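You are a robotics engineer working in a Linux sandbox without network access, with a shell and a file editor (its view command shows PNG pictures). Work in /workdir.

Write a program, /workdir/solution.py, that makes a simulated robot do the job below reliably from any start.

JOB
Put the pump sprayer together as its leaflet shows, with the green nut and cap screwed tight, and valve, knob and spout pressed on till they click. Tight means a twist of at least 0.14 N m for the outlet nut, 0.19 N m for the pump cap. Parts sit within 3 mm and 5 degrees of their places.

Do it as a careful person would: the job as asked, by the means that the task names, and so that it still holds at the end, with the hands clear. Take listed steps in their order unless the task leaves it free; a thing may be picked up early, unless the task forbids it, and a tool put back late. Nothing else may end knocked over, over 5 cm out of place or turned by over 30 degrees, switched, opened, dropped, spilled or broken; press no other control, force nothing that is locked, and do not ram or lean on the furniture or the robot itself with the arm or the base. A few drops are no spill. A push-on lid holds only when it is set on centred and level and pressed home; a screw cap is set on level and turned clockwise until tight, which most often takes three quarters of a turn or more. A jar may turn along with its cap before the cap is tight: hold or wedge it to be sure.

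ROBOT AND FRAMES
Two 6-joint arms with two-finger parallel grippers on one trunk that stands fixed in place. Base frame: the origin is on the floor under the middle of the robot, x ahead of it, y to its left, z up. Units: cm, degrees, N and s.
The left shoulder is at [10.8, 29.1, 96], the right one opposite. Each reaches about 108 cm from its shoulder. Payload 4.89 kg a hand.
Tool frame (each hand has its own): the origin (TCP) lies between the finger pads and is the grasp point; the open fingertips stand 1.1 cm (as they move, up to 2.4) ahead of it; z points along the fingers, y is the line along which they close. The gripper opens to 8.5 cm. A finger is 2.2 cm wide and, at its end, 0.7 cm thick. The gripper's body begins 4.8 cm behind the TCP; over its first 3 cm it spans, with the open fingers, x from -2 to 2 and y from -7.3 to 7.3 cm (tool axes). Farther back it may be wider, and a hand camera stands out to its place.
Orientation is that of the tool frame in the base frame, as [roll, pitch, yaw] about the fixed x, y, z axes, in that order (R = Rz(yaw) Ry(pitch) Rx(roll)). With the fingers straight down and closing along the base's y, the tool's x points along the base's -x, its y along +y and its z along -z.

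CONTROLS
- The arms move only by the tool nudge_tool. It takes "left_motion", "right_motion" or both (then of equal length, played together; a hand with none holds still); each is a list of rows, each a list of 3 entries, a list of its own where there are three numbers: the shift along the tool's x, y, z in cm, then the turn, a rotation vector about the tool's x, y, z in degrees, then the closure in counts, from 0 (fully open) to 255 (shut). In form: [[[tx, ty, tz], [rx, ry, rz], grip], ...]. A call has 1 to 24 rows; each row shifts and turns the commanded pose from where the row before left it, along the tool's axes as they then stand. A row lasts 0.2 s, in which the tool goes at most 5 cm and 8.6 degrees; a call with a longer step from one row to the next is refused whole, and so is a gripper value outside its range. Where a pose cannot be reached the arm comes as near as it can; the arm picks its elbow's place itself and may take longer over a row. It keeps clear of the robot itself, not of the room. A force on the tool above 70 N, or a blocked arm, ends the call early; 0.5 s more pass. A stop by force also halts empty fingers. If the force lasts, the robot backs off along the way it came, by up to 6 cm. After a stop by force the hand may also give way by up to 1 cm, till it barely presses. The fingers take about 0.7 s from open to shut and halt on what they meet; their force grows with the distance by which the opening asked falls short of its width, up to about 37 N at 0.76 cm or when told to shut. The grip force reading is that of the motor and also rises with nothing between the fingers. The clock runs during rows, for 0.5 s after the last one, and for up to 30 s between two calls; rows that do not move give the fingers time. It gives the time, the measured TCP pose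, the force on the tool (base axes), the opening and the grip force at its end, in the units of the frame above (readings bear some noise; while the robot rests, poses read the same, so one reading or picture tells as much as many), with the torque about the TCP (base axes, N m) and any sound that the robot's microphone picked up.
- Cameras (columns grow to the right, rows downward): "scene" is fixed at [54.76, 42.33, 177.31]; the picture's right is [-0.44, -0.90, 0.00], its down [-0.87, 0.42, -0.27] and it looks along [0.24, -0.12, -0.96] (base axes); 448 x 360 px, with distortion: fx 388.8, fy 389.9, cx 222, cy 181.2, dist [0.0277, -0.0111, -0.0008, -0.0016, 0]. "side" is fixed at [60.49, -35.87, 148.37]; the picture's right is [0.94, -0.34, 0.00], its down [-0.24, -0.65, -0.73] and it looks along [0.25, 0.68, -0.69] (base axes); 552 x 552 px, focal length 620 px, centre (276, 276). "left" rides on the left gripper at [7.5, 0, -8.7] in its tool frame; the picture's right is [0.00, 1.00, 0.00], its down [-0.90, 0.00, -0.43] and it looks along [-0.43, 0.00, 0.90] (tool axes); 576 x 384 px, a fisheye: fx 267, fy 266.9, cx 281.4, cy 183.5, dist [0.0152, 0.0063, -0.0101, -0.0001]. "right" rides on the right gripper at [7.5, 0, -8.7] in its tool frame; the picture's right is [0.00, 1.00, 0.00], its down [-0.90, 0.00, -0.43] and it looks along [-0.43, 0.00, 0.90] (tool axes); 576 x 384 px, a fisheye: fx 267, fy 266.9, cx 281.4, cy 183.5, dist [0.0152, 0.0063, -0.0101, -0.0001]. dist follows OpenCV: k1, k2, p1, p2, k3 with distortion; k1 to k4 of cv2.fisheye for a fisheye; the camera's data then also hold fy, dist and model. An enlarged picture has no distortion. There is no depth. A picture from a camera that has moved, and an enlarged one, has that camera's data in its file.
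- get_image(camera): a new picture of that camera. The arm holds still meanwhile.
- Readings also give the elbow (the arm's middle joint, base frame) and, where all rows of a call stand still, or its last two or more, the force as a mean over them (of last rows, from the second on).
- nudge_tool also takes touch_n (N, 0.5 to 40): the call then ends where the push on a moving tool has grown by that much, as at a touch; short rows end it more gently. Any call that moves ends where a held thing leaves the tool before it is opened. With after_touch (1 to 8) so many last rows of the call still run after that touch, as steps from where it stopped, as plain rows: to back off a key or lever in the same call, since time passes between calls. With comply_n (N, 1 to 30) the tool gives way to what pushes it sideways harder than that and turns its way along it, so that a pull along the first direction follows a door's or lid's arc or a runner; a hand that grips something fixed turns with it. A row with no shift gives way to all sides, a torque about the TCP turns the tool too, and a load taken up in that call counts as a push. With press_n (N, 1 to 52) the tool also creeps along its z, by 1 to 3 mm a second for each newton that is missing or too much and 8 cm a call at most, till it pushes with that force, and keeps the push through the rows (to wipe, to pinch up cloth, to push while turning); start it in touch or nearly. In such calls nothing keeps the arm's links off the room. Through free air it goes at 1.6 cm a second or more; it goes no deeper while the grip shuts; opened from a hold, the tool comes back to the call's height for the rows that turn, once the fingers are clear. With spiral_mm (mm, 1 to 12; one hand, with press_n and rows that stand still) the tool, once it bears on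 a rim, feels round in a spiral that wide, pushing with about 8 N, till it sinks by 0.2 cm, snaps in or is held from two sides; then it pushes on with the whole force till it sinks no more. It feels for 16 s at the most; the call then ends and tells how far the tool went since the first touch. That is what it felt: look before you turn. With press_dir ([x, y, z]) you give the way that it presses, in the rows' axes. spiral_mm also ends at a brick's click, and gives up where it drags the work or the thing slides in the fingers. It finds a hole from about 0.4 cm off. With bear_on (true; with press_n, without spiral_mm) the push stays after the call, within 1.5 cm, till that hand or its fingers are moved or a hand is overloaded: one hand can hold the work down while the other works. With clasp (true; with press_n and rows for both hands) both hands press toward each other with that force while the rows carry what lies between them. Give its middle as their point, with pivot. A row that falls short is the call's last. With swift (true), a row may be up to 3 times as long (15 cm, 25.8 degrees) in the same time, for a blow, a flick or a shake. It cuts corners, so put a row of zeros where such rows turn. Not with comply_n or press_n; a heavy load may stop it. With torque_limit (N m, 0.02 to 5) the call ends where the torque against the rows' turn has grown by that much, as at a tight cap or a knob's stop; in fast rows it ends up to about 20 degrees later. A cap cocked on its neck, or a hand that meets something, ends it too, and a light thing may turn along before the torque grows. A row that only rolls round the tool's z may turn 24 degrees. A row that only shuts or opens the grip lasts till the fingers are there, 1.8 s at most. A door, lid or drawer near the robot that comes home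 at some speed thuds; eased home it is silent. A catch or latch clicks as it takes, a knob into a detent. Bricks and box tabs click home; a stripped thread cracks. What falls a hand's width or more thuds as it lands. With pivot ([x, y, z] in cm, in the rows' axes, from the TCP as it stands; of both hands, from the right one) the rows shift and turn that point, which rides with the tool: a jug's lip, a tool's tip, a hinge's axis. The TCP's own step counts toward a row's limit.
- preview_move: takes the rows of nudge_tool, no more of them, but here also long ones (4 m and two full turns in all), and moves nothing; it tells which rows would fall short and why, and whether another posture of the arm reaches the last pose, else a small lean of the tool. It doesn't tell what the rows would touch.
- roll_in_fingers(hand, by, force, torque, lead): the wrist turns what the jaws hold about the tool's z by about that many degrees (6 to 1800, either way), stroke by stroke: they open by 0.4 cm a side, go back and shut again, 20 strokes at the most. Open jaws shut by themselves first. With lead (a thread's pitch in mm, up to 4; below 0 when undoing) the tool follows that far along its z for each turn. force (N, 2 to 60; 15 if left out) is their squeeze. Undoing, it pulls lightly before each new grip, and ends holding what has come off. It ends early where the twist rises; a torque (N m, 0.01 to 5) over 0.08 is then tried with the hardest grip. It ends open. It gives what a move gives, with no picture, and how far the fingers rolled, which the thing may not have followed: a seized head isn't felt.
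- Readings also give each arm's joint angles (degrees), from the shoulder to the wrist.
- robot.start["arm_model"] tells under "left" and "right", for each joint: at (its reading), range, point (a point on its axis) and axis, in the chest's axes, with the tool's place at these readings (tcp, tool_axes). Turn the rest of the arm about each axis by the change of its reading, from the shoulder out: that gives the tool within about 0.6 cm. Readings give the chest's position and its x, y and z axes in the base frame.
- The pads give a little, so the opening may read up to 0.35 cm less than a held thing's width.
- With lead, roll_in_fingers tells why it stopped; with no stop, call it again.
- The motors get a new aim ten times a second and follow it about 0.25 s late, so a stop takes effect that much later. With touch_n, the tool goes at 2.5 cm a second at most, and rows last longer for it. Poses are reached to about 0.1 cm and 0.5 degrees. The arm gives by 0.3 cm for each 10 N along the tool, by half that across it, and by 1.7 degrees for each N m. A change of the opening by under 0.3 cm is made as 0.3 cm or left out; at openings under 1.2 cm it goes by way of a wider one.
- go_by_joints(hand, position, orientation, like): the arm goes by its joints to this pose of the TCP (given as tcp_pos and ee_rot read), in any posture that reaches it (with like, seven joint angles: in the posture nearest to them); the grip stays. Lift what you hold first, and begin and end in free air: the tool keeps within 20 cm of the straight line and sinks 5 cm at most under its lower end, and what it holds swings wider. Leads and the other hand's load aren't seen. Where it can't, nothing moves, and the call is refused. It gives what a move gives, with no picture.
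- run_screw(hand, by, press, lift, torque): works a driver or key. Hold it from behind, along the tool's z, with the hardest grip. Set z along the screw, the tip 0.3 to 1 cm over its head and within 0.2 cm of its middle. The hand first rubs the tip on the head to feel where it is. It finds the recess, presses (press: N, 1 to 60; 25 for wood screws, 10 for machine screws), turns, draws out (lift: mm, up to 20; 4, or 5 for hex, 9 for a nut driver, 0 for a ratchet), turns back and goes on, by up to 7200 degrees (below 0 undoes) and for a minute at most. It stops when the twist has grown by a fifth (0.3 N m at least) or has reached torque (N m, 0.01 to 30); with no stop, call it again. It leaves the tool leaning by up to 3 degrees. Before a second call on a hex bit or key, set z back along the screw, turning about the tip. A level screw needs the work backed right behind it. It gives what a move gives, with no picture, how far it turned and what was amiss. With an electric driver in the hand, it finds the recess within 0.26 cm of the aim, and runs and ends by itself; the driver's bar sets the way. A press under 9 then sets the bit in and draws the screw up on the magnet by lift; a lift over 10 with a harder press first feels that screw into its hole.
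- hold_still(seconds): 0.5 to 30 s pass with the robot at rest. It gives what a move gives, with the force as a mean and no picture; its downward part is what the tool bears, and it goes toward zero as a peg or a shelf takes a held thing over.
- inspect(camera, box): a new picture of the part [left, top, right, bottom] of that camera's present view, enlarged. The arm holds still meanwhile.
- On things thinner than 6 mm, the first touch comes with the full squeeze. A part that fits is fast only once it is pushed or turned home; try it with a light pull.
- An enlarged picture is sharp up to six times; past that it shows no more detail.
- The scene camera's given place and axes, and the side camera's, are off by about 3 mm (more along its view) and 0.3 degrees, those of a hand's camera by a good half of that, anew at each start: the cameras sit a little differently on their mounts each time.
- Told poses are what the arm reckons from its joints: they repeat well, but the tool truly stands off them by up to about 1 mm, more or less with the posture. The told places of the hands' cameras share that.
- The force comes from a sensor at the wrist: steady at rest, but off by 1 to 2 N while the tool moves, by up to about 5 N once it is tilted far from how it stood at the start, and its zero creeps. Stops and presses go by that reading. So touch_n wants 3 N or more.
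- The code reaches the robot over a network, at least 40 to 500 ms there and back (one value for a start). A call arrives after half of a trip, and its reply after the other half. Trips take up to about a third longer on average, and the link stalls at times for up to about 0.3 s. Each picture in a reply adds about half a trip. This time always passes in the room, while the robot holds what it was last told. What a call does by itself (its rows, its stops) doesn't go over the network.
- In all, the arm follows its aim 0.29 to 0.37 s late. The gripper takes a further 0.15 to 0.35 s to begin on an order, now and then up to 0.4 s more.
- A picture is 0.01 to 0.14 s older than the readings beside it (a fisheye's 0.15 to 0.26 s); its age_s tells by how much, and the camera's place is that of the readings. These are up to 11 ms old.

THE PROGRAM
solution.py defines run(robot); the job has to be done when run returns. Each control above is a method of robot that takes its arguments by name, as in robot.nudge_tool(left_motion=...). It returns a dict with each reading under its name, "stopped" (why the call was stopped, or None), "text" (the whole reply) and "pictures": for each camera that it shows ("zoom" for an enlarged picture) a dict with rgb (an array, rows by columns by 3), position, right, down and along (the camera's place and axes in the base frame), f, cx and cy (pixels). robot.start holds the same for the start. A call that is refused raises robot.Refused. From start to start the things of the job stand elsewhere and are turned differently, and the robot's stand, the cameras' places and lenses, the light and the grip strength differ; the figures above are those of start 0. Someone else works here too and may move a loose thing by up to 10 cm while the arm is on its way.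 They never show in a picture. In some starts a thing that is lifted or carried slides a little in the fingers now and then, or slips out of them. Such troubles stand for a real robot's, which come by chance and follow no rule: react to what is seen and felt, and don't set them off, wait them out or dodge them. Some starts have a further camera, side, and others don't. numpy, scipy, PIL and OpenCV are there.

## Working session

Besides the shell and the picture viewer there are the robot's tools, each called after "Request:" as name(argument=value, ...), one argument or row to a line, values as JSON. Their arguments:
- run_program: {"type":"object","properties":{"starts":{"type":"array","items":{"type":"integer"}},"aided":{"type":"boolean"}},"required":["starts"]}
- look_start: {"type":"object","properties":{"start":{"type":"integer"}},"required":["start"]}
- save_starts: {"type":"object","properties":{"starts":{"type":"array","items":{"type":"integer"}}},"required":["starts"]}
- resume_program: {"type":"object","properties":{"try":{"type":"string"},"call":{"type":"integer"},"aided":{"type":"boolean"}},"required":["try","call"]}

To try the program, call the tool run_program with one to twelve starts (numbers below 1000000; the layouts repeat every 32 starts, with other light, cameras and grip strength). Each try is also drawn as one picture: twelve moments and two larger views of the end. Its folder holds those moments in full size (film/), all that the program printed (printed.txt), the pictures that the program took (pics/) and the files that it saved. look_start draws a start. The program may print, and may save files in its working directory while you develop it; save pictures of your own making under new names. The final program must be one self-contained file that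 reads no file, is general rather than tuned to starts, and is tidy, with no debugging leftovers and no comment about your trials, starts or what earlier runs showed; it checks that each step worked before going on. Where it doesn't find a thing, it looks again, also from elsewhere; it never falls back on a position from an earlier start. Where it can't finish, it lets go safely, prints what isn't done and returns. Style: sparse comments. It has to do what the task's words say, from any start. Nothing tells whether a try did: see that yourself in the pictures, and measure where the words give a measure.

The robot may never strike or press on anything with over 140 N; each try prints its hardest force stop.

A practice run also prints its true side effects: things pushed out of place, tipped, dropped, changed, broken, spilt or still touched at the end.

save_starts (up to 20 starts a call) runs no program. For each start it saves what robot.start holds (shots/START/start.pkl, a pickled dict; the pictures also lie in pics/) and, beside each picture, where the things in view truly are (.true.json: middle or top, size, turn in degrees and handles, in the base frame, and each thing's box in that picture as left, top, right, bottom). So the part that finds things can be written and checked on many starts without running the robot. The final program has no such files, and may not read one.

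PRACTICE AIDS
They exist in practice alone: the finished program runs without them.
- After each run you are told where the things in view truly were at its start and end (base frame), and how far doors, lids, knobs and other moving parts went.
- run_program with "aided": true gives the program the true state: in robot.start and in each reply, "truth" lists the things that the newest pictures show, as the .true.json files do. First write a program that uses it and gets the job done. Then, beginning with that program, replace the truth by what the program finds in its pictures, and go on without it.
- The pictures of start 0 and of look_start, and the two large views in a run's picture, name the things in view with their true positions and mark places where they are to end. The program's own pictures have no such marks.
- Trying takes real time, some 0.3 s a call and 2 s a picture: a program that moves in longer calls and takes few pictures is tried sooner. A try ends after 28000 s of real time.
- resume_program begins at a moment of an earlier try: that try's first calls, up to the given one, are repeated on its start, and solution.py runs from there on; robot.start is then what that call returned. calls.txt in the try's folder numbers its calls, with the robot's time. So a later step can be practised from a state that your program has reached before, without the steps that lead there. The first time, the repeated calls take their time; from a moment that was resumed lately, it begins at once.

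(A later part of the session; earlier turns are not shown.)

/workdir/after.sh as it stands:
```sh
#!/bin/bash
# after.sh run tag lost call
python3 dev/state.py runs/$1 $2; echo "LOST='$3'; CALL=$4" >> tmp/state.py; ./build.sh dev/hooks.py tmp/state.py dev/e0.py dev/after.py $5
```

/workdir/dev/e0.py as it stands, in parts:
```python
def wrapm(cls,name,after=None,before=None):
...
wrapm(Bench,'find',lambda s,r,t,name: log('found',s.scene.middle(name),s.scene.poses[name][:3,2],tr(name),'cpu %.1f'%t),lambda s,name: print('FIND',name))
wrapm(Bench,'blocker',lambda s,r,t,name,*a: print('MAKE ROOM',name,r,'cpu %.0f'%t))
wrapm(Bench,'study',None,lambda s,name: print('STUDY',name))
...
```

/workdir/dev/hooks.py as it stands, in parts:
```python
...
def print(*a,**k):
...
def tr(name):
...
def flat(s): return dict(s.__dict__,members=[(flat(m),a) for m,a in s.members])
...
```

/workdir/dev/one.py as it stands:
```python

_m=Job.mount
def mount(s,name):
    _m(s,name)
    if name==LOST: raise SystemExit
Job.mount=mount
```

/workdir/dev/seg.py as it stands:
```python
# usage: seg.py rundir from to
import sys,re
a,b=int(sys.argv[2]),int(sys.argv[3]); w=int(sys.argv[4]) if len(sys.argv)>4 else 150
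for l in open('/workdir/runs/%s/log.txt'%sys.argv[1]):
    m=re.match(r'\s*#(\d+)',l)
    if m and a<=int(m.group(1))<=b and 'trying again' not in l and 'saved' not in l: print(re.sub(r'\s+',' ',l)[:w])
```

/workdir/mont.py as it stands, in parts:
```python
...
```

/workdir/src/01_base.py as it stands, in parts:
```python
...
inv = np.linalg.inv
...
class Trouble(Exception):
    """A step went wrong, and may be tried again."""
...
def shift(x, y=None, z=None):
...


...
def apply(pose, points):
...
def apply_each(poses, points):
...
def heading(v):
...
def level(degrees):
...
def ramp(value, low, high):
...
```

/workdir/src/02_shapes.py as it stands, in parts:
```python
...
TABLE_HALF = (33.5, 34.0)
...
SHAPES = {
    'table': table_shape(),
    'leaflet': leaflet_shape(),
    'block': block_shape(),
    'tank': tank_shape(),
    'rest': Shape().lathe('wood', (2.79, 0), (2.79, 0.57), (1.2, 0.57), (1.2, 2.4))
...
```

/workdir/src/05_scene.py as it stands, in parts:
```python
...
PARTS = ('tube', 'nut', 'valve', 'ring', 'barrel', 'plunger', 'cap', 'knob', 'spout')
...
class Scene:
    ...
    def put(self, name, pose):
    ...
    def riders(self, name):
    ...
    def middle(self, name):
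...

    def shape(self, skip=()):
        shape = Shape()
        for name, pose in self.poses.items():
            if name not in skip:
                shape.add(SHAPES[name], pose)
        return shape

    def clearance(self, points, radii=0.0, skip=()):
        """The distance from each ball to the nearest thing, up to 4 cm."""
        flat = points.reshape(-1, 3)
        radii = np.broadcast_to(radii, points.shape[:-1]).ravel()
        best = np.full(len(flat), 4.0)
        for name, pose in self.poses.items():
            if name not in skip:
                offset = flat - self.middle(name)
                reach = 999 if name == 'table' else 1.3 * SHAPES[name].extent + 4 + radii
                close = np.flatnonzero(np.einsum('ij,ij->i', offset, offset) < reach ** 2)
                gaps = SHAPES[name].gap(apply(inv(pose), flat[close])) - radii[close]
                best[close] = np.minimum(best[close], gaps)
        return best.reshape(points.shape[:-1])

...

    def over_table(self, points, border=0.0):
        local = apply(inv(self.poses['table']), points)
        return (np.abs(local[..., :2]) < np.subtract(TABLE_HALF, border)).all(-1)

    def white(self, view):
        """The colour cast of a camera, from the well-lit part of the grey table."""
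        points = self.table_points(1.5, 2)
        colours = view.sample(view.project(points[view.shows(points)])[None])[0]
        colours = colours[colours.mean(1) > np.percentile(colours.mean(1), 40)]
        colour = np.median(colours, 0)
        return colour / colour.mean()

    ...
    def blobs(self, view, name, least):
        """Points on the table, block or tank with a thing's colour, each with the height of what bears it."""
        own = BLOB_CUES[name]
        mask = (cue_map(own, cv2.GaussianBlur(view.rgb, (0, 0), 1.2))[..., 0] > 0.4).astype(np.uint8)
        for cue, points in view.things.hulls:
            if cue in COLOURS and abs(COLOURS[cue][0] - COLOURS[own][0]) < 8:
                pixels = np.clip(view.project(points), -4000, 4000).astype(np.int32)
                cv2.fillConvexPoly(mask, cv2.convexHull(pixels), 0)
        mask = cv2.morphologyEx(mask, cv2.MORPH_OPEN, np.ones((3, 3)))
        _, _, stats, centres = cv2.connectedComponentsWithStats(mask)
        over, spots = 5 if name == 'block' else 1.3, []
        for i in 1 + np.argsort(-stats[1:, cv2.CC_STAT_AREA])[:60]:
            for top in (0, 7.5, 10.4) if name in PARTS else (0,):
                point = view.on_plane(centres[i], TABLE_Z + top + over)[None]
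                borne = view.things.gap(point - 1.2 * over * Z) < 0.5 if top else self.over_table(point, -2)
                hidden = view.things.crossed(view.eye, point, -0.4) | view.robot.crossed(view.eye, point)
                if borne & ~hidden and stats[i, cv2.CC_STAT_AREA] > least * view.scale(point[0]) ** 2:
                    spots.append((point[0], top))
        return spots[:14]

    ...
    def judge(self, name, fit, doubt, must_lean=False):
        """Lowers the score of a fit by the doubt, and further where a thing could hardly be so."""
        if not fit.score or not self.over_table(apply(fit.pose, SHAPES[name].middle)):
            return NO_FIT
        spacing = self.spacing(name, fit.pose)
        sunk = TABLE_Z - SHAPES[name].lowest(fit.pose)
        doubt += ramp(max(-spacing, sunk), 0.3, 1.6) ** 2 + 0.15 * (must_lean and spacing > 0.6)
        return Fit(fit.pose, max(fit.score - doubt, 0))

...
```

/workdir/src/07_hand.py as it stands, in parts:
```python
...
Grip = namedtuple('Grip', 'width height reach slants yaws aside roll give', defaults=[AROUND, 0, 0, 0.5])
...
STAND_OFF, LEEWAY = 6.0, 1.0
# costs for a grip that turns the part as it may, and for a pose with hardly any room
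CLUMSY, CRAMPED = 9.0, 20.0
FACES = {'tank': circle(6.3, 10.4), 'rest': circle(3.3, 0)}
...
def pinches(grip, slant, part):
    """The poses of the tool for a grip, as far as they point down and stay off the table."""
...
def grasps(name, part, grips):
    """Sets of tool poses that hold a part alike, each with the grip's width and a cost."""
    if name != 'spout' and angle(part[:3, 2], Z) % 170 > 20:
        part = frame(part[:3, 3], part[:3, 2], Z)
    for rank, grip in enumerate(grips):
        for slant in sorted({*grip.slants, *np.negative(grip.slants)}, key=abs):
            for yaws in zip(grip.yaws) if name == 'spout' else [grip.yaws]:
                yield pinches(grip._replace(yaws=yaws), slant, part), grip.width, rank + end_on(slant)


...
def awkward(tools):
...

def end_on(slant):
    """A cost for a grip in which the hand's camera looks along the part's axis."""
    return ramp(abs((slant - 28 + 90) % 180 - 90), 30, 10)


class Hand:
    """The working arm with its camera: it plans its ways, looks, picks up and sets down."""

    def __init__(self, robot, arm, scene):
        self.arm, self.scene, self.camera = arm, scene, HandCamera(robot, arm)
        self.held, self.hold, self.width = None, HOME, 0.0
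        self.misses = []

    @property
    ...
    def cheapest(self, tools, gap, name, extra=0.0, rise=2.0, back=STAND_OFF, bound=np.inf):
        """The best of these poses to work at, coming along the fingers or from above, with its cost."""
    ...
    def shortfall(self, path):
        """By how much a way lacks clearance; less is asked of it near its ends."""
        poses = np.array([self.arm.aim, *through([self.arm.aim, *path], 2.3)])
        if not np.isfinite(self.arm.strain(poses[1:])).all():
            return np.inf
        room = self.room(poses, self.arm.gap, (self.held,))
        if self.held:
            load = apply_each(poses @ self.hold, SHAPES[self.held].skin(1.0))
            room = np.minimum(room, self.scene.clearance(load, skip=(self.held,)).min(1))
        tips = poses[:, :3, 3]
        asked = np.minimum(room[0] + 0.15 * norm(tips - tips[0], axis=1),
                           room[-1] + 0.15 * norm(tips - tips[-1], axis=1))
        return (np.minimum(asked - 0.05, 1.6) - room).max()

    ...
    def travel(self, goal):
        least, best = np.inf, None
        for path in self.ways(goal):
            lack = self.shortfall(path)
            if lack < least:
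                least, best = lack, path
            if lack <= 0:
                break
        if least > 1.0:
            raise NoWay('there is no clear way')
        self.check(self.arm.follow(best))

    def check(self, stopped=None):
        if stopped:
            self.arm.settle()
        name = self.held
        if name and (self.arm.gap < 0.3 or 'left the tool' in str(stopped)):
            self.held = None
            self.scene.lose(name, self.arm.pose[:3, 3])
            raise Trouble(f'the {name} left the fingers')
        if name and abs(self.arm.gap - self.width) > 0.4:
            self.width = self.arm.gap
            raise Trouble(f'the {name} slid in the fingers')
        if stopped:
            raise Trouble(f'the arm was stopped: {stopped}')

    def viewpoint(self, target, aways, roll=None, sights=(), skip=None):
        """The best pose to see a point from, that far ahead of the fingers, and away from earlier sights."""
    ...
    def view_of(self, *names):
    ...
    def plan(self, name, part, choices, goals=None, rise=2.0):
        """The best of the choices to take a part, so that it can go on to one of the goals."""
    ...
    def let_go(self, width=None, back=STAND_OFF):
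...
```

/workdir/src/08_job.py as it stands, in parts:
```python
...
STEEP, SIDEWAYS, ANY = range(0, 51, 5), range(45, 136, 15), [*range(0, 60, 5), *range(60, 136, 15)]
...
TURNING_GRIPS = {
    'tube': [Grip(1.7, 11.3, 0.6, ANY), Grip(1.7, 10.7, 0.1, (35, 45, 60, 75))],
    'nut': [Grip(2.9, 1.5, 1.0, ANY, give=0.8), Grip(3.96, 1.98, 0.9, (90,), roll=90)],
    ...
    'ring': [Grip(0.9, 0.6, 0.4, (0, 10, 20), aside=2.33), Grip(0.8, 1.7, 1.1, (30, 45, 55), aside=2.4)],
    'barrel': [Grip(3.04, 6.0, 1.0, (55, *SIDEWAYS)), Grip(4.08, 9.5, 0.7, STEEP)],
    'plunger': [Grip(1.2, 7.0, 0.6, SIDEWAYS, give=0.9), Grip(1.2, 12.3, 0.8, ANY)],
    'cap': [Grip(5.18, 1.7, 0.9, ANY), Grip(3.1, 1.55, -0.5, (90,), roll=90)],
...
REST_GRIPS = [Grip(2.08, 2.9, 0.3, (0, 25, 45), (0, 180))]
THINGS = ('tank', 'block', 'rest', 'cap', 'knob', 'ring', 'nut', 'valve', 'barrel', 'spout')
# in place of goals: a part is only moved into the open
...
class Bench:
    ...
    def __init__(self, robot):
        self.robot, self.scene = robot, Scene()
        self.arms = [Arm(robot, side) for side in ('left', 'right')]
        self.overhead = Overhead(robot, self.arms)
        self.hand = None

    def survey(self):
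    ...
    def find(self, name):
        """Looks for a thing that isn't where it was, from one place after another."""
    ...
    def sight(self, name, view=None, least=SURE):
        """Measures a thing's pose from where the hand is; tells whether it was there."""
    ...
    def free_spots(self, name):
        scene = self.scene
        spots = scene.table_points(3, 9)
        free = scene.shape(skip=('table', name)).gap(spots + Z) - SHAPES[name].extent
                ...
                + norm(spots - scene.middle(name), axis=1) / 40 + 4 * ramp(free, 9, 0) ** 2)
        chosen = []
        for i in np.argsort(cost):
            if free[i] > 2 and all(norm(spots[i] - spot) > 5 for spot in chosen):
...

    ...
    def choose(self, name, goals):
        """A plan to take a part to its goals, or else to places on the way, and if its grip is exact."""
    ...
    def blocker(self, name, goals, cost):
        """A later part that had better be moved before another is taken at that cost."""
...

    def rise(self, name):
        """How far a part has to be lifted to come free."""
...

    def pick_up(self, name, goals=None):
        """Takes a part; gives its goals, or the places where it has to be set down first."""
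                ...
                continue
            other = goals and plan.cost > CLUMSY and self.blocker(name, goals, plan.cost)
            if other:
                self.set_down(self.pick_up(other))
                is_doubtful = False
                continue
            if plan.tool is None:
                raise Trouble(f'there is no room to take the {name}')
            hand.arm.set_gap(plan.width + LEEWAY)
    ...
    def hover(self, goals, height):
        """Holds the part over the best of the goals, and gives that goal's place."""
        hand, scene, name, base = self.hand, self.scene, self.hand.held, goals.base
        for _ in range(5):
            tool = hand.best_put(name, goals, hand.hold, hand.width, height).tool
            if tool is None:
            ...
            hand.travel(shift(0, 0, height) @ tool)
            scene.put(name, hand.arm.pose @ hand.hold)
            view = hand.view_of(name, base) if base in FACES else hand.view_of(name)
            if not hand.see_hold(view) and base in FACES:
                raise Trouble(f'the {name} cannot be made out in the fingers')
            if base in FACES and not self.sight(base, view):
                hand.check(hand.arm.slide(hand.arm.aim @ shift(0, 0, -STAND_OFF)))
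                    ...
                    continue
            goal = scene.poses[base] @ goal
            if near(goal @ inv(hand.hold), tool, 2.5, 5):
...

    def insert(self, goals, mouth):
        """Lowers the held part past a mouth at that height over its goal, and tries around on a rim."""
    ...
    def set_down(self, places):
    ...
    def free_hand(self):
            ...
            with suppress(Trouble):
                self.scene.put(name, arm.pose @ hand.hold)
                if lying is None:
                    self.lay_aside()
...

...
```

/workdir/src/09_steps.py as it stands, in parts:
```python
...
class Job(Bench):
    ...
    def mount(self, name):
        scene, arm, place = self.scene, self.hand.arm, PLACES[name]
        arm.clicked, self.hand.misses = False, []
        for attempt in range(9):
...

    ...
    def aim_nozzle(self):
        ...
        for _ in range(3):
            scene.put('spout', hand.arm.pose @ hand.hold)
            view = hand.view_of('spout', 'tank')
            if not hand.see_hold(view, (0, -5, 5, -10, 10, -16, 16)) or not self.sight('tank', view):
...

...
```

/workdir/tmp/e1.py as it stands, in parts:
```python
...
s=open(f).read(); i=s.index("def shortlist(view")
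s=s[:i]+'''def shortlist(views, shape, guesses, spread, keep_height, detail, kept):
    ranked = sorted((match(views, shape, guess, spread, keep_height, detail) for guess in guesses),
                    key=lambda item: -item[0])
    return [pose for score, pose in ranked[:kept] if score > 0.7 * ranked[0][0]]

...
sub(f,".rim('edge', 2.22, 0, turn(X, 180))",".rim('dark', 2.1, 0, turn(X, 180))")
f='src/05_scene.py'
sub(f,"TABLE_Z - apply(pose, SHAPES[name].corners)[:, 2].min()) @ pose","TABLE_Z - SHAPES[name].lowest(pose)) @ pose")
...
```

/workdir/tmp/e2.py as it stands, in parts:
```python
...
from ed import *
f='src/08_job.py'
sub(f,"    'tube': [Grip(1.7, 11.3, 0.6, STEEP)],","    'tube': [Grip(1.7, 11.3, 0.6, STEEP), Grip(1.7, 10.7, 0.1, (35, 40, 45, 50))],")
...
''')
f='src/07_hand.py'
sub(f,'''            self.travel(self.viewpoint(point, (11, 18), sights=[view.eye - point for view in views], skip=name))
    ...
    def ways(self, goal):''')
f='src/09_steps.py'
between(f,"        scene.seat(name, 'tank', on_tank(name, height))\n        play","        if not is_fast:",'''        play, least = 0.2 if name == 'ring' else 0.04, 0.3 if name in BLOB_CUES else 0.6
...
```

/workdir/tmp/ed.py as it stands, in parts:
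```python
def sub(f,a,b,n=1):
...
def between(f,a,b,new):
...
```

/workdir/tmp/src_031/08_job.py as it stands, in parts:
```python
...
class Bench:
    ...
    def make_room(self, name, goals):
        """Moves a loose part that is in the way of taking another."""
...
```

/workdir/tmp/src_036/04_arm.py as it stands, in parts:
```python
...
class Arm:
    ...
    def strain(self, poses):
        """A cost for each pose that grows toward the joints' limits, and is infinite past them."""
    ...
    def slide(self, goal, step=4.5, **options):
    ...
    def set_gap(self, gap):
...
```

View /workdir/tmp/m.png

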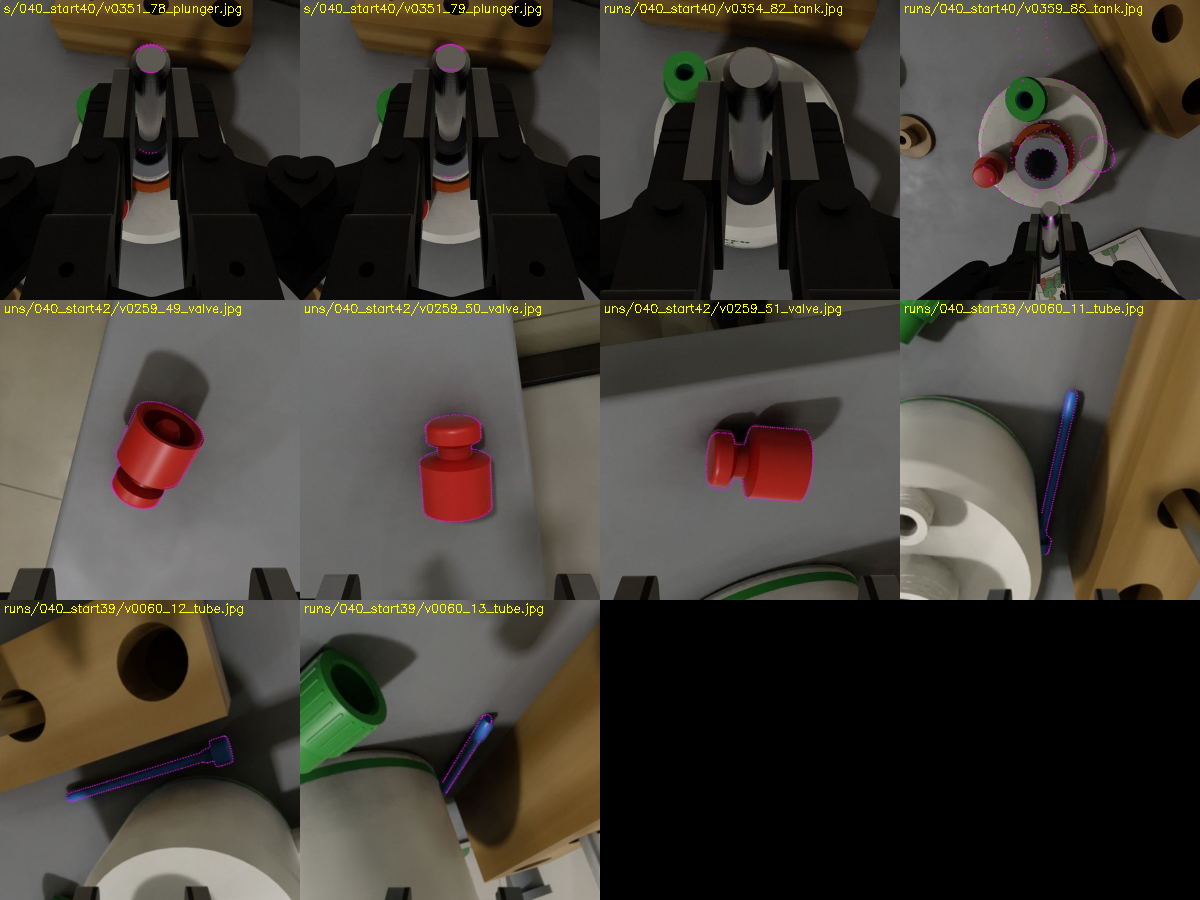

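```bash
cd /workdir && cat > tmp/e3.py <<'EOF'
import sys; sys.path.insert(0,'tmp')
from ed import *
f='src/07_hand.py'
sub(f,"grip.width, rank + end_on(slant)","grip.width, rank + end_on(name, slant)")
between(f,"def end_on(slant)","class Hand:",'''def end_on(name, slant):
    """A cost for a grip in which the camera looks along the part; a long one's foot is then hidden."""
    if SHAPES[name].extent > 5:
        return 4 * ramp(abs(slant - 36), 32, 16)
    return ramp(abs((slant - 28 + 90) % 180 - 90), 30, 10)


''')
sub(f,'''        if self.held:
            load = apply_each(poses @ self.hold, SHAPES[self.held].skin(1.0))
            room = np.minimum(room, self.scene.clearance(load, skip=(self.held,)).min(1))
        tips = poses[:, :3, 3]
''','''        tips, risk = poses[:, :3, 3], 0.0
        if self.held:
            load = apply_each(poses @ self.hold, SHAPES[self.held].skin(1.0))
            room = np.minimum(room, self.scene.clearance(load, skip=(self.held,)).min(1))
            inside = self.scene.inside(load.mean(1))
            risk = 0.5 * ramp(min(inside[0], inside[-1], 7) - inside.min(), 1, 15)
''')
sub(f,"        return (np.minimum(asked - 0.05, 1.6) - room).max()","        return max((np.minimum(asked - 0.05, 1.6) - room).max(), 0) + risk")
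sub(f,'''"""By how much a way lacks clearance; less is asked of it near its ends."""''','''"""By how much a way lacks clearance, less near its ends, or takes a part to the table's edge."""''')
sub(f,"            if lack <= 0:","            if not lack:")
sub(f,'''            raise Trouble(f'the {name} left the fingers')
''','''            raise Trouble(f'the {name} left the fingers')
        if name:
            self.scene.put(name, self.arm.pose @ self.hold)
''')
f='src/05_scene.py'
between(f,"    def over_table(self","    def white(",'''    def inside(self, points):
        """How far each point lies within the table's edge."""
        return (TABLE_HALF - np.abs(apply(inv(self.poses['table']), points)[..., :2])).min(-1)

''')
sub(f,"self.over_table(point, -2)","self.inside(point) > -2")
sub(f,"not self.over_table(apply(fit.pose, SHAPES[name].middle))","self.inside(apply(fit.pose, SHAPES[name].middle)) < 0")
f='src/08_job.py'
sub(f,"Grip(1.7, 10.7, 0.1, (35, 45, 60, 75))],","Grip(1.7, 10.7, 0.1, (35, 45, 60, 75)),\n             Grip(1.0, 11.3, -0.42, (90,), roll=90)],")
sub(f,"(55, *SIDEWAYS)), Grip(4.08, 9.5, 0.7, STEEP)],","(55, *SIDEWAYS)), Grip(4.08, 9.5, 0.7, STEEP),\n               Grip(0.9, 9.45, -1.52, (90,), roll=90)],")
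sub(f,"Grip(1.2, 12.3, 0.8, ANY)],","Grip(1.2, 12.3, 0.8, ANY),\n                Grip(1.0, 0.5, -0.6, (90,), roll=90)],")
sub(f,"THINGS = (","# to slide the tank, at the top of its handle\nHANDLE, HANDLE_GRIP = shift(8.4, 0, 0), Grip(2.3, 8.1, 0.9, range(-40, 41, 10), (0, 180))\nTHINGS = (")
sub(f,"    def rise(self, name):",'''    def slide_tank(self, name, goals, cost):
        """Slides the tank away from a part that can hardly be taken beside it; tells whether it did."""
        hand, arm, scene, best = self.hand, self.hand.arm, self.scene, None
        tank, gap = scene.poses['tank'], HANDLE_GRIP.width + LEEWAY
        skin, others = apply(tank, SHAPES['tank'].skin(1.5)), ('table', 'tank', *scene.riders('tank'))
        tools = np.concatenate([pinches(HANDLE_GRIP, slant, tank @ HANDLE) for slant in HANDLE_GRIP.slants])
        tools = tools[hand.room(tools, gap) > 0]
        away = heading(tank[:3, 3] - scene.middle(name))
        for length, bearing in itertools.product((4.5, 9), range(-80, 81, 20)):
            move = length * level(away + bearing)
            room = scene.clearance(skin + np.linspace(0, move, 8)[:, None], skip=others).min(1)
            if room[1:].min() > min(room[0], 0.5) and scene.inside(skin + move).min() > 1:
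                scene.put('tank', shift(move) @ tank)
                end = hand.cheapest(shift(move) @ tools, gap, None, awkward(tools) + hand.arm.strain(tools))
                total = end.cost + length + self.choose(name, goals)[0].cost if end.cost < cost else cost
                scene.put('tank', tank)
                if total < cost:
                    cost, best = total, (shift(-move) @ end.tool, move)
        if not best:
            return False
        tool, move = best
        arm.set_gap(gap)
        hand.travel(tool @ shift(0, 0, -STAND_OFF))
        self.sight('tank')
        tool = scene.poses['tank'] @ inv(tank) @ tool
        hand.check(arm.slide(tool, 0.5, touch_n=5))
        arm.set_gap(0)
        arm.slide(shift(move) @ arm.aim, 1.0, touch_n=15)
        scene.put('tank', shift((arm.pose - tool)[:3, 3] * [1, 1, 0]) @ scene.poses['tank'])
        hand.let_go(HANDLE_GRIP.width)
        return True

    def rise(self, name):''')
sub(f,'''            if other:
                self.set_down(self.pick_up(other))
                is_doubtful = False
                continue
''','''            if other:
                self.set_down(self.pick_up(other))
            if other or plan.cost > CRAMPED and self.slide_tank(name, goals, plan.cost):
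                is_studied = is_doubtful = False
                continue
''')
sub(f,"hand, scene, name, base = self.hand, self.scene, self.hand.held, goals.base\n","hand, scene, name, base = self.hand, self.scene, self.hand.held, goals.base\n        is_known = base not in FACES\n")
sub(f,"            scene.put(name, hand.arm.pose @ hand.hold)\n            view = hand.view_of(name, base)","            view = hand.view_of(name, base)")
between(f,"            if base in FACES and not self.sight(base, view):","            goal = scene.poses[base] @ goal",'''            if not is_known and not self.sight(base, view):
                hand.check(hand.arm.slide(hand.arm.aim @ shift(0, 0, -STAND_OFF)))
                if not self.sight(base):
                    self.find(base)
                    hand.travel(hand.viewpoint(scene.middle(base) + 5 * Z, (14, 20)))
                    is_known = self.sight(base)
                    continue
''')
sub(f,"                self.scene.put(name, arm.pose @ hand.hold)\n","")
sub('src/09_steps.py',"            scene.put('spout', hand.arm.pose @ hand.hold)\n","")
open('dev/e0.py','a').write('''wrapm(Bench,'slide_tank',lambda s,r,t,name,*a: print('SLIDE TANK',name,r,'cpu %.0f'%t,s.scene.poses['tank'][:2,3],tr('tank')))
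''')
EOF
python3 tmp/e3.py && grep -n "over_table" src/*.py; grep -n "'hover\|def blocker" -A0 src/*.py; sed -n '/def blocker/,/return best/p' src/08_job.py >/dev/null; ./after.sh 040_start39 cal tube 37 dev/one.py
```

```text
src/08_job.py:224:    def blocker(self, name, goals, cost):
resume at call 25
2301 solution.py
```

Request:
resume_program(
  try="040_start39",
  call=37,
  aided=true,
)

```text
start 39: the program ran to its end; ended at 1868 s after 967 calls; force stops 0; side effects: none; picture: runs/041_start39/film.png
truly, at the start (base frame, cm): sprayer tank middle [82.5, 33.4, 78.5], turned -2.0 degrees; suction tube middle [69.2, 47.4, 79.1], turned -94.0 degrees; sealing ring middle [94.8, 4.4, 72.4], turned 3.0 degrees; pump barrel middle [93.1, 51.0, 76.9], turned 144.0 degrees; pump plunger middle [75.6, 46.9, 80.0], turned -94.0 degrees; outlet nut middle [68.1, 32.3, 73.4], turned 51.0 degrees; safety valve middle [64.2, 12.3, 73.2], turned -89.0 degrees; pump cap middle [76.7, -3.1, 73.5], turned -101.0 degrees; pump knob middle [89.2, 11.8, 73.5], turned -116.0 degrees; spray spout middle [72.2, 3.9, 72.9], turned 9.0 degrees
truly, at the end (base frame, cm): sprayer tank middle [84.2, 24.6, 78.5], turned -2.0 degrees; suction tube middle [78.0, 40.9, 72.6], turned -95.0 degrees; sealing ring middle [94.8, 4.4, 72.4], turned 3.0 degrees; pump barrel middle [93.1, 51.0, 76.9], turned 144.0 degrees; pump plunger middle [94.0, 23.2, 72.9], turned -33.0 degrees; outlet nut middle [66.3, 31.9, 74.0], turned 145.0 degrees; safety valve middle [64.2, 12.3, 73.2], turned -89.0 degrees; pump cap middle [76.7, -3.1, 73.5], turned -101.0 degrees; pump knob middle [89.2, 11.8, 73.5], turned -116.0 degrees; spray spout middle [72.2, 3.9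, 72.9], turned 9.0 degrees
#1000 Not mounted: tube, nut, valve, ring, barrel, plunger, cap, knob, spout. The reason: the tube cannot be made out.
real cpu 502
```

```bash
cd /workdir && grep -vE " at \[| fit |SEARCH|lower|plan .* inf" runs/041_start39/log.txt | cut -c1-150 | head -60
```

```text
#37 t0 PRINT STUDY tube
#37 t0 PRINT FIND tube
#49 t82   EXAMINE 3s v0049_02_tube 0.64 d [-0.1   0.01  0.08] r [ 4.6 87.5 -1.9]
#49 t82 found [78.06 40.88 72.67] [ 1.   -0.07  0.04] truth@49 [78.0, 40.9, 72.6] tilt 88 yaw -95.0 cpu 4.3
#59 t104   EXAMINE 3s v0059_05_tube 0.64 d [ 0.02 -0.01  0.  ] r [ 4.4 87.4 -2.2]
#59 t104 plan plunger 11.1 lie  tilt 55 roll 39 cpu 1.1
#59 t104 PRINT MAKE ROOM tube plunger cpu 8
#59 t104 plan plunger 11.1 lie  tilt 55 roll 39 cpu 1.2
#59 t104 PRINT STUDY plunger
#59 t104 plan plunger 11.1 lie  tilt 55 roll 39 cpu 1.2
#63 t128 take plunger [75.69 46.94 80.05] tilt 0 truth@63 [75.6, 46.9, 80.0] tilt 0 yaw -94.0
#67 t134 took plunger 1.2 1.2 36.9 [-0.9  3.8 -3.8]
   #72 t144 nudge_tool: row 7 (left hand): touch  
#74 t147 PRINT STUDY tube
#83 t165   EXAMINE 1s v0083_12_tube 0.67 d [ 0.01  0.03 -0.03] r [ 3.4 87.1 -3.5]
#83 t165 PRINT MAKE ROOM tube None cpu 7
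#83 t165 plan tube 36.6 any CLAMP tilt 55 roll 153 cpu 2.3
#83 t165 plan tube 36.6 any CLAMP tilt 55 roll 153 cpu 2.3
#83 t165 plan tube 36.6 any CLAMP tilt 55 roll 153 cpu 2.2
#83 t165 plan tube 14.24 any CLAMP tilt 45 roll -42 cpu 2.3
#92 t208 PRINT SLIDE TANK tube True cpu 17 [81.33 24.62] truth@92 [84.2, 24.6, 78.5] tilt 0 yaw -2.0
#92 t208 plan tube 14.49 any CLAMP tilt 45 roll -42 cpu 2.3
#92 t208 PRINT STUDY tube
#101 t224   EXAMINE 1s v0101_16_tube 0.74 d [-0.06 -0.03 -0.02] r [ 3.3 87.1 -3.5]
#101 t224 plan tube 13.96 any CLAMP tilt 45 roll -42 cpu 2.4
#101 t224 plan tube 6.93 lie  tilt 6 roll -78 cpu 0.6
#101 t224 plan nut 3.24 lie  tilt 0 roll 42 cpu 2.7
#101 t224 plan tube 13.96 any CLAMP tilt 45 roll -42 cpu 2.4
#101 t224 plan tube 13.96 any CLAMP tilt 45 roll -42 cpu 2.4
#101 t224 PRINT MAKE ROOM tube nut cpu 8
#101 t224 plan nut 3.24 lie  tilt 0 roll 42 cpu 2.8
#105 t244 take nut [68.1  32.32 73.47] tilt 90 truth@105 [68.1, 32.3, 73.4] tilt 90 yaw 51.0
#109 t250 took nut 2.88 2.9 36.9 [-0.2  0.2 -0.9]
   #114 t256 nudge_tool: row 7 (left hand): touch  
#116 t259 plan tube 14.68 any CLAMP tilt 30 roll 125 cpu 2.4
#116 t259 PRINT STUDY tube
#126 t277   EXAMINE 1s v0126_21_tube 0.73 d [ 0.06  0.   -0.01] r [ 3.3 87.1 -3.5]
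#126 t277 plan tube 14.21 any CLAMP tilt 30 roll -55 cpu 2.2
#126 t277 plan tube 6.81 lie  tilt 6 roll -78 cpu 0.5
#126 t277 plan nut 3.35 up  tilt 45 roll 72 cpu 0.8
#126 t277 plan tube 14.21 any CLAMP tilt 30 roll -55 cpu 2.4
#126 t277 plan tube 14.21 any CLAMP tilt 30 roll -55 cpu 2.3
#126 t277 PRINT MAKE ROOM tube nut cpu 6
#126 t277 plan nut 3.35 up  tilt 45 roll 72 cpu 0.8
#131 t295 take nut [66.32 31.81 73.45] tilt 90 truth@131 [66.2, 31.8, 73.4] tilt 90 yaw 0.0
#135 t300 took nut 2.88 2.9 37.1 [-1.8  2.  -3.5]
   #140 t309 nudge_tool: row 7 (left hand): touch  
#142 t312 plan tube 14.3 any CLAMP tilt 30 roll -55 cpu 2.4
#142 t312 PRINT STUDY tube
#152 t332   EXAMINE 1s v0152_26_tube 0.74 d [-0.05  0.01 -0.03] r [ 3.3 87.2 -3.5]
#152 t332 plan tube 14.46 any CLAMP tilt 30 roll -55 cpu 2.5
#152 t332 plan tube 7.31 lie  tilt 10 roll 100 cpu 0.6
#152 t332 plan nut 1.63 up  tilt 0 roll -82 cpu 0.7
#152 t332 plan tube 14.46 any CLAMP tilt 30 roll -55 cpu 2.4
#152 t332 plan tube 14.46 any CLAMP tilt 30 roll -55 cpu 2.2
#152 t332 PRINT MAKE ROOM tube nut cpu 6
#152 t332 plan nut 1.63 up  tilt 0 roll -82 cpu 0.6
#156 t347 take nut [66.28 32.02 74.04] tilt 0 truth@156 [66.2, 32.0, 74.0] tilt 0 yaw 130.0
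#160 t352 took nut 2.84 2.9 37.2 [-0.1  0.5 -1.7]
   #165 t357 nudge_tool: row 7 (left hand): touch  
```

```bash
cd /workdir && cat > tmp/e4.py <<'EOF'
import sys; sys.path.insert(0,'tmp')
from ed import *
f='src/08_job.py'
sub(f,"        self.hand = None\n","        self.hand, self.wanted, self.cleared = None, None, []\n")
sub(f,'''        chosen = []
        for i in np.argsort(cost):''','''        if self.wanted != name and self.wanted in scene.poses:
            cost += 8 * ramp(scene.gap(self.wanted, spots), 18, 8)
        chosen = []
        for i in np.argsort(cost):''')
between(f,"    def blocker(self","    def slide_tank(",'''    def make_room(self, name, goals, cost):
        """Moves a later part or the tank, if that beats taking a part at that cost; tells whether it did."""
        scene, best, least = self.scene, None, cost
        skin = apply(scene.poses[name], SHAPES[name].skin(1.0))
        gaps = {part: scene.gap(part, skin).min() for part in PARTS[PARTS.index(name) + 1:]
                if goals and part in scene.poses and part not in self.cleared}
        for part in sorted(gaps, key=gaps.get)[:3]:
            pose = scene.poses.pop(part)
            total = min(self.choose(name, goals)[0].cost, HOPELESS + gaps[part])
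            scene.poses[part] = pose
            if total < least and gaps[part] < (16 if total < HOPELESS else 8):
                total += self.choose(part, None)[0].cost
                if total < least:
                    best, least = part, total
        if least > CRAMPED and self.slide_tank(name, goals, least):
            return True
        if best:
            self.set_down(self.pick_up(best))
            self.cleared.append(best)
        return bool(best)

''')
between(f,"            other = goals and plan.cost","                is_studied = is_doubtful = False","            if plan.cost > CLUMSY and self.make_room(name, goals, plan.cost):\n")
sub('src/07_hand.py','''# costs for a grip that turns the part as it may, and for a pose with hardly any room
CLUMSY, CRAMPED = 9.0, 20.0''','''# costs for a grip that turns the part as it may, for a pose with hardly any room, and for none at all
CLUMSY, CRAMPED, HOPELESS = 9.0, 20.0, 100.0''')
sub('src/05_scene.py','''    def shape(self, skip=()):''','''    def gap(self, name, points):
        return SHAPES[name].gap(apply(inv(self.poses[name]), points))

    def shape(self, skip=()):''')
sub('src/05_scene.py',"        for name, pose in self.poses.items():\n            if name not in skip:\n                offset","        for name in self.poses:\n            if name not in skip:\n                offset")
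sub('src/05_scene.py','''                gaps = SHAPES[name].gap(apply(inv(pose), flat[close])) - radii[close]
                best[close] = np.minimum(best[close], gaps)''','''                best[close] = np.minimum(best[close], self.gap(name, flat[close]) - radii[close])''')
sub('src/09_steps.py',"arm.clicked, self.hand.misses = False, []","arm.clicked, self.hand.misses, self.wanted, self.cleared = False, [], name, []")
sub('dev/e0.py',"wrapm(Bench,'blocker',","wrapm(Bench,'make_room',")
EOF
python3 tmp/e4.py; ./after.sh 040_start39 cal tube 37 dev/one.py
```

```text
resume at call 25
2307 solution.py
```

Request:
resume_program(
  try="040_start39",
  call=37,
  aided=true,
)

```text
start 39: the program ran to its end; ended at 432 s after 207 calls; force stops 0; side effects: none; picture: runs/042_start39/film.png
truly, at the start (base frame, cm): sprayer tank middle [82.5, 33.4, 78.5], turned -2.0 degrees; suction tube middle [69.2, 47.4, 79.1], turned -94.0 degrees; sealing ring middle [94.8, 4.4, 72.4], turned 3.0 degrees; pump barrel middle [93.1, 51.0, 76.9], turned 144.0 degrees; pump plunger middle [75.6, 46.9, 80.0], turned -94.0 degrees; outlet nut middle [68.1, 32.3, 73.4], turned 51.0 degrees; safety valve middle [64.2, 12.3, 73.2], turned -89.0 degrees; pump cap middle [76.7, -3.1, 73.5], turned -101.0 degrees; pump knob middle [89.2, 11.8, 73.5], turned -116.0 degrees; spray spout middle [72.2, 3.9, 72.9], turned 9.0 degrees
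truly, at the end (base frame, cm): sprayer tank middle [80.5, 29.7, 78.5], turned 1.0 degrees; suction tube middle [72.9, 29.6, 79.1], turned -39.0 degrees; sealing ring middle [94.8, 4.4, 72.4], turned 3.0 degrees; pump barrel middle [93.1, 51.0, 76.9], turned 144.0 degrees; pump plunger middle [75.6, 46.9, 80.0], turned -94.0 degrees; outlet nut middle [68.1, 32.3, 73.4], turned 51.0 degrees; safety valve middle [64.2, 12.3, 73.2], turned -89.0 degrees; pump cap middle [76.7, -3.1, 73.5], turned -101.0 degrees; pump knob middle [84.8, 2.6, 73.5], turned -126.0 degrees; spray spout middle [72.2, 3.9, 72.9], turned 9.0 degrees; spout rest middle [72.2, 19.3, 73.2], turned -90.0 degrees; parts block middle [75.4, 46.9, 75.7], turned -94.0 degrees; sprayer leaflet middle [112.0, 33.4, 85.3], turned -87.0 degrees
real cpu 70
```

```bash
cd /workdir && grep -vE " at \[| fit |SEARCH|lower|plan .* inf" runs/042_start39/log.txt | cut -c1-150 | head -50
```

```text
#37 t0 PRINT STUDY tube
#37 t0 PRINT FIND tube
#48 t82   EXAMINE 3s v0048_02_tube 0.64 d [ 0.69  0.45 -1.56] r [ 4.5 87.5 -1.4]
#48 t82 found [78.09 40.84 72.72] [ 1.   -0.07  0.04] truth@48 [78.0, 40.9, 72.6] tilt 88 yaw -95.0 cpu 5.0
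#58 t102   EXAMINE 3s v0058_05_tube 0.65 d [-0.04  0.04 -0.04] r [ 4.8 87.4 -1.9]
#58 t102 plan plunger 11.1 lie  tilt 55 roll 39 cpu 1.0
#58 t102 plan tube 10.3 lie  tilt 6 roll 102 cpu 0.4
#58 t102 plan tube 10.3 lie  tilt 6 roll 102 cpu 0.4
#58 t102 plan tube 10.3 lie  tilt 6 roll 102 cpu 0.4
#58 t102 plan tube 10.3 lie  tilt 6 roll 102 cpu 0.4
#58 t102 plan tube 10.93 lie  tilt 6 roll 102 cpu 0.4
#58 t102 plan tube 36.84 any CLAMP tilt 55 roll 153 cpu 2.1
#58 t102 plan tube 14.3 any CLAMP tilt 45 roll -42 cpu 2.1
#58 t102 plan tube 14.06 any CLAMP tilt 40 roll -56 cpu 2.3
#58 t102 plan tube 14.06 any CLAMP tilt 40 roll -56 cpu 2.2
#58 t102 plan tube 14.06 any CLAMP tilt 40 roll -56 cpu 2.2
#67 t142 PRINT SLIDE TANK tube True cpu 13 [77.51 29.52] truth@67 [80.4, 29.4, 78.5] tilt 0 yaw -2.0
#67 t142 PRINT MAKE ROOM tube True cpu 20
#67 t142 plan tube 9.75 lie  tilt 6 roll 102 cpu 0.5
#67 t142 PRINT STUDY tube
#77 t160   EXAMINE 3s v0077_09_tube 0.65 d [ 0.02  0.01 -0.04] r [ 3.3 87.1 -3.5]
#77 t160 plan tube 10.36 lie  tilt 6 roll 102 cpu 0.4
#77 t160 plan tube 10.36 lie  tilt 6 roll 102 cpu 0.4
#77 t160 plan tube 10.36 lie  tilt 6 roll 102 cpu 0.4
#77 t160 plan tube 10.45 lie  tilt 6 roll 102 cpu 0.6
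#77 t160 PRINT MAKE ROOM tube False cpu 1
#79 t170 take tube [78.08 40.89 72.64] tilt 87 truth@79 [78.0, 40.9, 72.6] tilt 88 yaw -95.0
#83 t175 took tube 1.0 1.0 36.9 [ 0.3 -0.2 -1. ]
   #89 t190 nudge_tool: row 7 (left hand): touch  
#91 t192 plan tube 8.18 mount  tilt 40 roll 105 cpu 0.3
#96 t204 take tube [97.37 20.9  72.91] tilt 90 truth@96 [97.3, 20.9, 72.6] tilt 88 yaw 150.0
#100 t210 took tube 1.68 1.7 37.2 [-1.9  0.3 -2.7]
   #108 t223 nudge_tool: row 2 (left hand): touch  
   #126 t244 nudge_tool:  thud 
#128 t245   VERIFY v0128_25_tube 0.00 d [0. 0. 0.] r [0. 0. 0.]
#131 t249   VERIFY v0131_27_tube 0.00 d [0. 0. 0.] r [0. 0. 0.]
#134 t254   VERIFY v0134_29_tube 0.00 d [0. 0. 0.] r [0. 0. 0.]
#138 t262   VERIFY v0138_31_tube 0.00 d [0. 0. 0.] r [0. 0. 0.]
#138 t262 TROUBLE the tube is not seen in its place < <module> run run <lambda> mount mount verify
#138 t262 PRINT tube: the tube is not seen in its place; trying again
#138 t262 free_hand None
#143 t267   VERIFY v0143_33_tube 0.00 d [0. 0. 0.] r [0. 0. 0.]
#146 t271   VERIFY v0146_35_tube 0.00 d [0. 0. 0.] r [0. 0. 0.]
#149 t276   VERIFY v0149_37_tube 0.00 d [0. 0. 0.] r [0. 0. 0.]
#153 t284   VERIFY v0153_39_tube 0.00 d [0. 0. 0.] r [0. 0. 0.]
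#153 t284 TROUBLE the tube is not seen in its place < run run <lambda> mount mount fell_in verify
#153 t284 PRINT STUDY tube
#153 t284 PRINT FIND tube
#167 t302   EXAMINE 7s v0167_42_tube 0.47 d [ 1.48 -5.32 -5.29] r [ 47.   77.5 -49.5]
#167 t302 found [73.31 24.99 72.61] [ 0.46 -0.89  0.05] truth@167 [73.7, 24.1, 72.6] tilt 88 yaw -151.0 cpu 9.6
```

```bash
cd /workdir && python3 dev/seg.py 042_start39 100 128 190; python3 dev/seg.py 042_start39 167 260 170 | grep -v "plan.*inf"; ls runs/042_start39/v01[012]*.jpg | tr '\n' ' '
```

```text
#100 t210 took tube 1.68 1.7 37.2 [-1.9 0.3 -2.7] 
#104 t218 fit v0104_15_tube 0.60 d [-0.33 -0.09 -0.16] r [ 0.2 -1.3 -0.2] 
#104 t218 fit v0104_16_tube 0.72 d [-1.08 -0.07 0.33] r [ 0.2 -9.5 -0.2] 
#104 t218 fit v0104_17_tank 0.77 d [-0.01 0.04 0. ] r [0. 0. 0.] 
#107 t222 lower from [-4.64 -0.01 12.33] truth@107 [72.9, 29.8, 89.9] tilt 1 yaw -66.0 
 #108 t223 nudge_tool: row 2 (left hand): touch 
#108 t223 lowered to [-4.66 -0.01 12.31] [-2.6 -1.4 -1.5] 
#113 t226 fit v0113_18_tube 0.61 d [0.14 0.01 0.07] r [-0. -0.9 0. ] 
#113 t226 fit v0113_19_tube 0.78 d [-0.39 0.03 1.04] r [ -0.1 -13. 0.1] 
#113 t226 fit v0113_20_tank 0.81 d [-0. -0.07 0. ] r [-0. 0. -0.4] 
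#116 t229 fit v0116_21_tube 0.73 d [0.04 0.01 0.01] r [ 0.1 3.6 -0.1] 
#116 t229 fit v0116_22_tank 0.74 d [-0.03 0.02 0. ] r [-0. 0. -0.1] 
#121 t234 lower from [-4.57 -0. 12.42] truth@121 [72.1, 29.4, 90.6] tilt 8 yaw -66.0 
#123 t240 lowered to [-4.66 -0.02 1.38] [-2.2 -1.2 -0.4] 
 #126 t244 nudge_tool: thud 
#128 t245 fit v0128_23_tank 0.74 d [1.04 0.13 0. ] r [-0. -0. -1.6] 
#128 t245 fit v0128_24_tank 0.22 d [6.57 2.49 0. ] r [ -0. -0. -110.1] 
#128 t245 VERIFY v0128_25_tube 0.00 d [0. 0. 0.] r [0. 0. 0.] 
#167 t302 EXAMINE 7s v0167_42_tube 0.47 d [ 1.48 -5.32 -5.29] r [ 47. 77.5 -49.5] 
#167 t302 at [73.31 24.99 72.61] tilt 87 truth@167 [73.7, 24.1, 72.6] tilt 88 yaw -151.0 
#167 t302 found [73.31 24.99 72.61] [ 0.46 -0.89 0.05] truth@167 [73.7, 24.1, 72.6] tilt 88 yaw -151.0 cpu 9.6 
#176 t323 EXAMINE 4s v0176_45_tube 0.72 d [ 0.45 -0.87 0.08] r [ 48.2 77.1 -46.8] 
#176 t323 at [73.76 24.12 72.7 ] tilt 88 truth@176 [73.7, 24.1, 72.6] tilt 88 yaw -151.0 
#176 t323 plan tube 9.33 lie tilt 14 roll -128 cpu 1.1 
#176 t323 plan tube 9.33 lie tilt 14 roll -128 cpu 1.1 
#176 t323 plan tube 9.33 lie tilt 14 roll -128 cpu 1.1 
#176 t323 plan tube 6.84 lie tilt 14 roll -128 cpu 1.4 
#176 t323 plan knob 1.94 up tilt 5 roll -42 cpu 0.7 
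#176 t323 plan knob 1.94 up tilt 5 roll -42 cpu 0.7 
#180 t338 fit v0180_48_knob 0.86 d [-0.19 -0.01 -0.03] r [-0. -0. 0.] 
#180 t338 take knob [89.26 11.74 73.47] tilt 0 truth@180 [89.2, 11.8, 73.5] tilt 0 yaw -116.0 
#184 t344 took knob 4.16 4.18 36.4 [-0.5 0.6 -1.1] 
#187 t346 fit v0187_49_knob 0.80 d [-0.07 -0. 0.02] r [ 0.1 -0.7 0. ] 
#188 t348 lower from [ 7.96 -26.75 2.25] truth@188 [84.8, 2.6, 75.8] tilt 1 yaw -126.0 
 #189 t350 nudge_tool: row 7 (left hand): touch 
#189 t350 lowered to [ 7.96 -26.75 -0.01] [ 0. -0.1 0.2] 
#191 t352 PRINT MAKE ROOM tube True cpu 5 
#191 t352 plan tube 6.35 lie tilt 14 roll -128 cpu 1.3 
#195 t360 fit v0195_50_tube 0.83 d [ 0.05 -0.1 0. ] r [-0.1 -0. -0.3] 
#195 t360 take tube [73.82 24.02 72.7 ] tilt 88 truth@195 [73.7, 24.1, 72.6] tilt 88 yaw -151.0 
#199 t366 took tube 1.68 1.7 37.1 [ 0.4 1.3 -1.9] 
#202 t372 fit v0202_51_tube 0.88 d [-0.04 -0.1 0.02] r [-0. 0.5 -0. ] 
#203 t373 lower from [15.71 -6.3 3.21] truth@203 [90.8, 17.6, 75.2] tilt 90 yaw 150.0 
 #204 t375 nudge_tool: row 7 (left hand): touch 
#204 t375 lowered to [15.69 -6.33 0.95] [-0.6 0.4 0.1] 
#206 t378 plan tube 5.61 mount tilt 40 roll 101 cpu 0.3 
#210 t386 fit v0210_52_tube 0.76 d [ 0.15 0.09 -0. ] r [-0. 0. 0.5] 
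#210 t386 take tube [90.96 17.53 72.93] tilt 90 truth@210 [90.9, 17.5, 72.6] tilt 88 yaw 152.0 
#214 t391 took tube 1.68 1.7 37.0 [-1.7 0.7 -2.3] 
#218 t399 fit v0218_53_tube 0.60 d [-0.33 -0.11 -0.16] r [ 0.1 -1. -0.1] 
#218 t399 fit v0218_54_tube 0.76 d [-1.06 -0.08 0.62] r [ 0.1 -8.6 -0.1] 
#218 t399 fit v0218_55_tank 0.81 d [ 0.03 -0.05 0. ] r [0. 0. 0.1] 
#221 t402 fit v0221_56_tube 0.77 d [ 0.44 -0.02 0.16] r [-0. 6.5 0. ] 
#221 t402 fit v0221_57_tank 0.81 d [ 0.03 -0.02 0. ] r [-0. -0. -0.1] 
#224 t404 fit v0224_58_tube 0.82 d [ 0.04 0.02 -0.03] r [ 0. 4.8 -0.1] 
#224 t404 fit v0224_59_tank 0.79 d [-0.01 0.04 0. ] r [0. 0. 0.1] 
#231 t411 lower from [-4.67 -0.01 12.38] truth@231 [73.2, 29.7, 90.3] tilt 5 yaw -39.0 
 #233 t418 nudge_tool: row 1 (left hand): touch 
#233 t418 lowered to [-4.59 0.1 1.68] [-2.1 -1.3 -1.4] 
#238 t422 fit v0238_60_tank 0.35 d [0.03 0.59 0. ] r [-0. 0. 3.4] 
#238 t422 fit v0238_61_tank 0.57 d [3.73 2.36 0. ] r [ 0. -0. -119.2] 
#238 t422 VERIFY v0238_62_tube 0.00 d [0. 0. 0.] r [0. 0. 0.] 
#241 t427 fit v0241_63_tank 0.69 d [-0.27 0.04 -0. ] r [ 0. -0. 3.9] 
#241 t427 VERIFY v0241_64_tube 0.00 d [0. 0. 0.] r [0. 0. 0.] 
#244 t432 fit v0244_65_tank 0.61 d [-0.24 0.14 -0. ] r [ 0. -0. 6.3] 
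#244 t432 fit v0244_66_tank 0.67 d [ 4.45 2.67 -0. ] r [ -0. -0. 119.4] 
#244 t432 VERIFY v0244_67_tube 0.83 d [-0.01 -0. -0.08] r [ 0.2 -0.7 0.1] 
#244 t432 done tube cpu 70 truth@244 [72.9, 29.6, 79.1] tilt 0 yaw -39.0 truth@244 [80.5, 29.7, 78.5] tilt 0 yaw 1.0 
runs/042_start39/v0104_15_tube.jpg runs/042_start39/v0104_16_tube.jpg runs/042_start39/v0104_17_tank.jpg runs/042_start39/v0113_18_tube.jpg runs/042_start39/v0113_19_tube.jpg runs/042_start39/v0113_20_tank.jpg runs/042_start39/v0116_21_tube.jpg runs/042_start39/v0116_22_tank.jpg runs/042_start39/v0128_23_tank.jpg runs/042_start39/v0128_24_tank.jpg runs/042_start39/v0128_25_tube.jpg 
```

```bash
cd /workdir/runs/042_start39 && python3 ../../mont.py ../../tmp/m.png 4 300 v0104_15_tube.jpg v0104_16_tube.jpg v0113_19_tube.jpg v0116_21_tube.jpg v0218_54_tube.jpg v0224_58_tube.jpg v0238_61_tank.jpg v0244_66_tank.jpg
```

```text
(no output)
```

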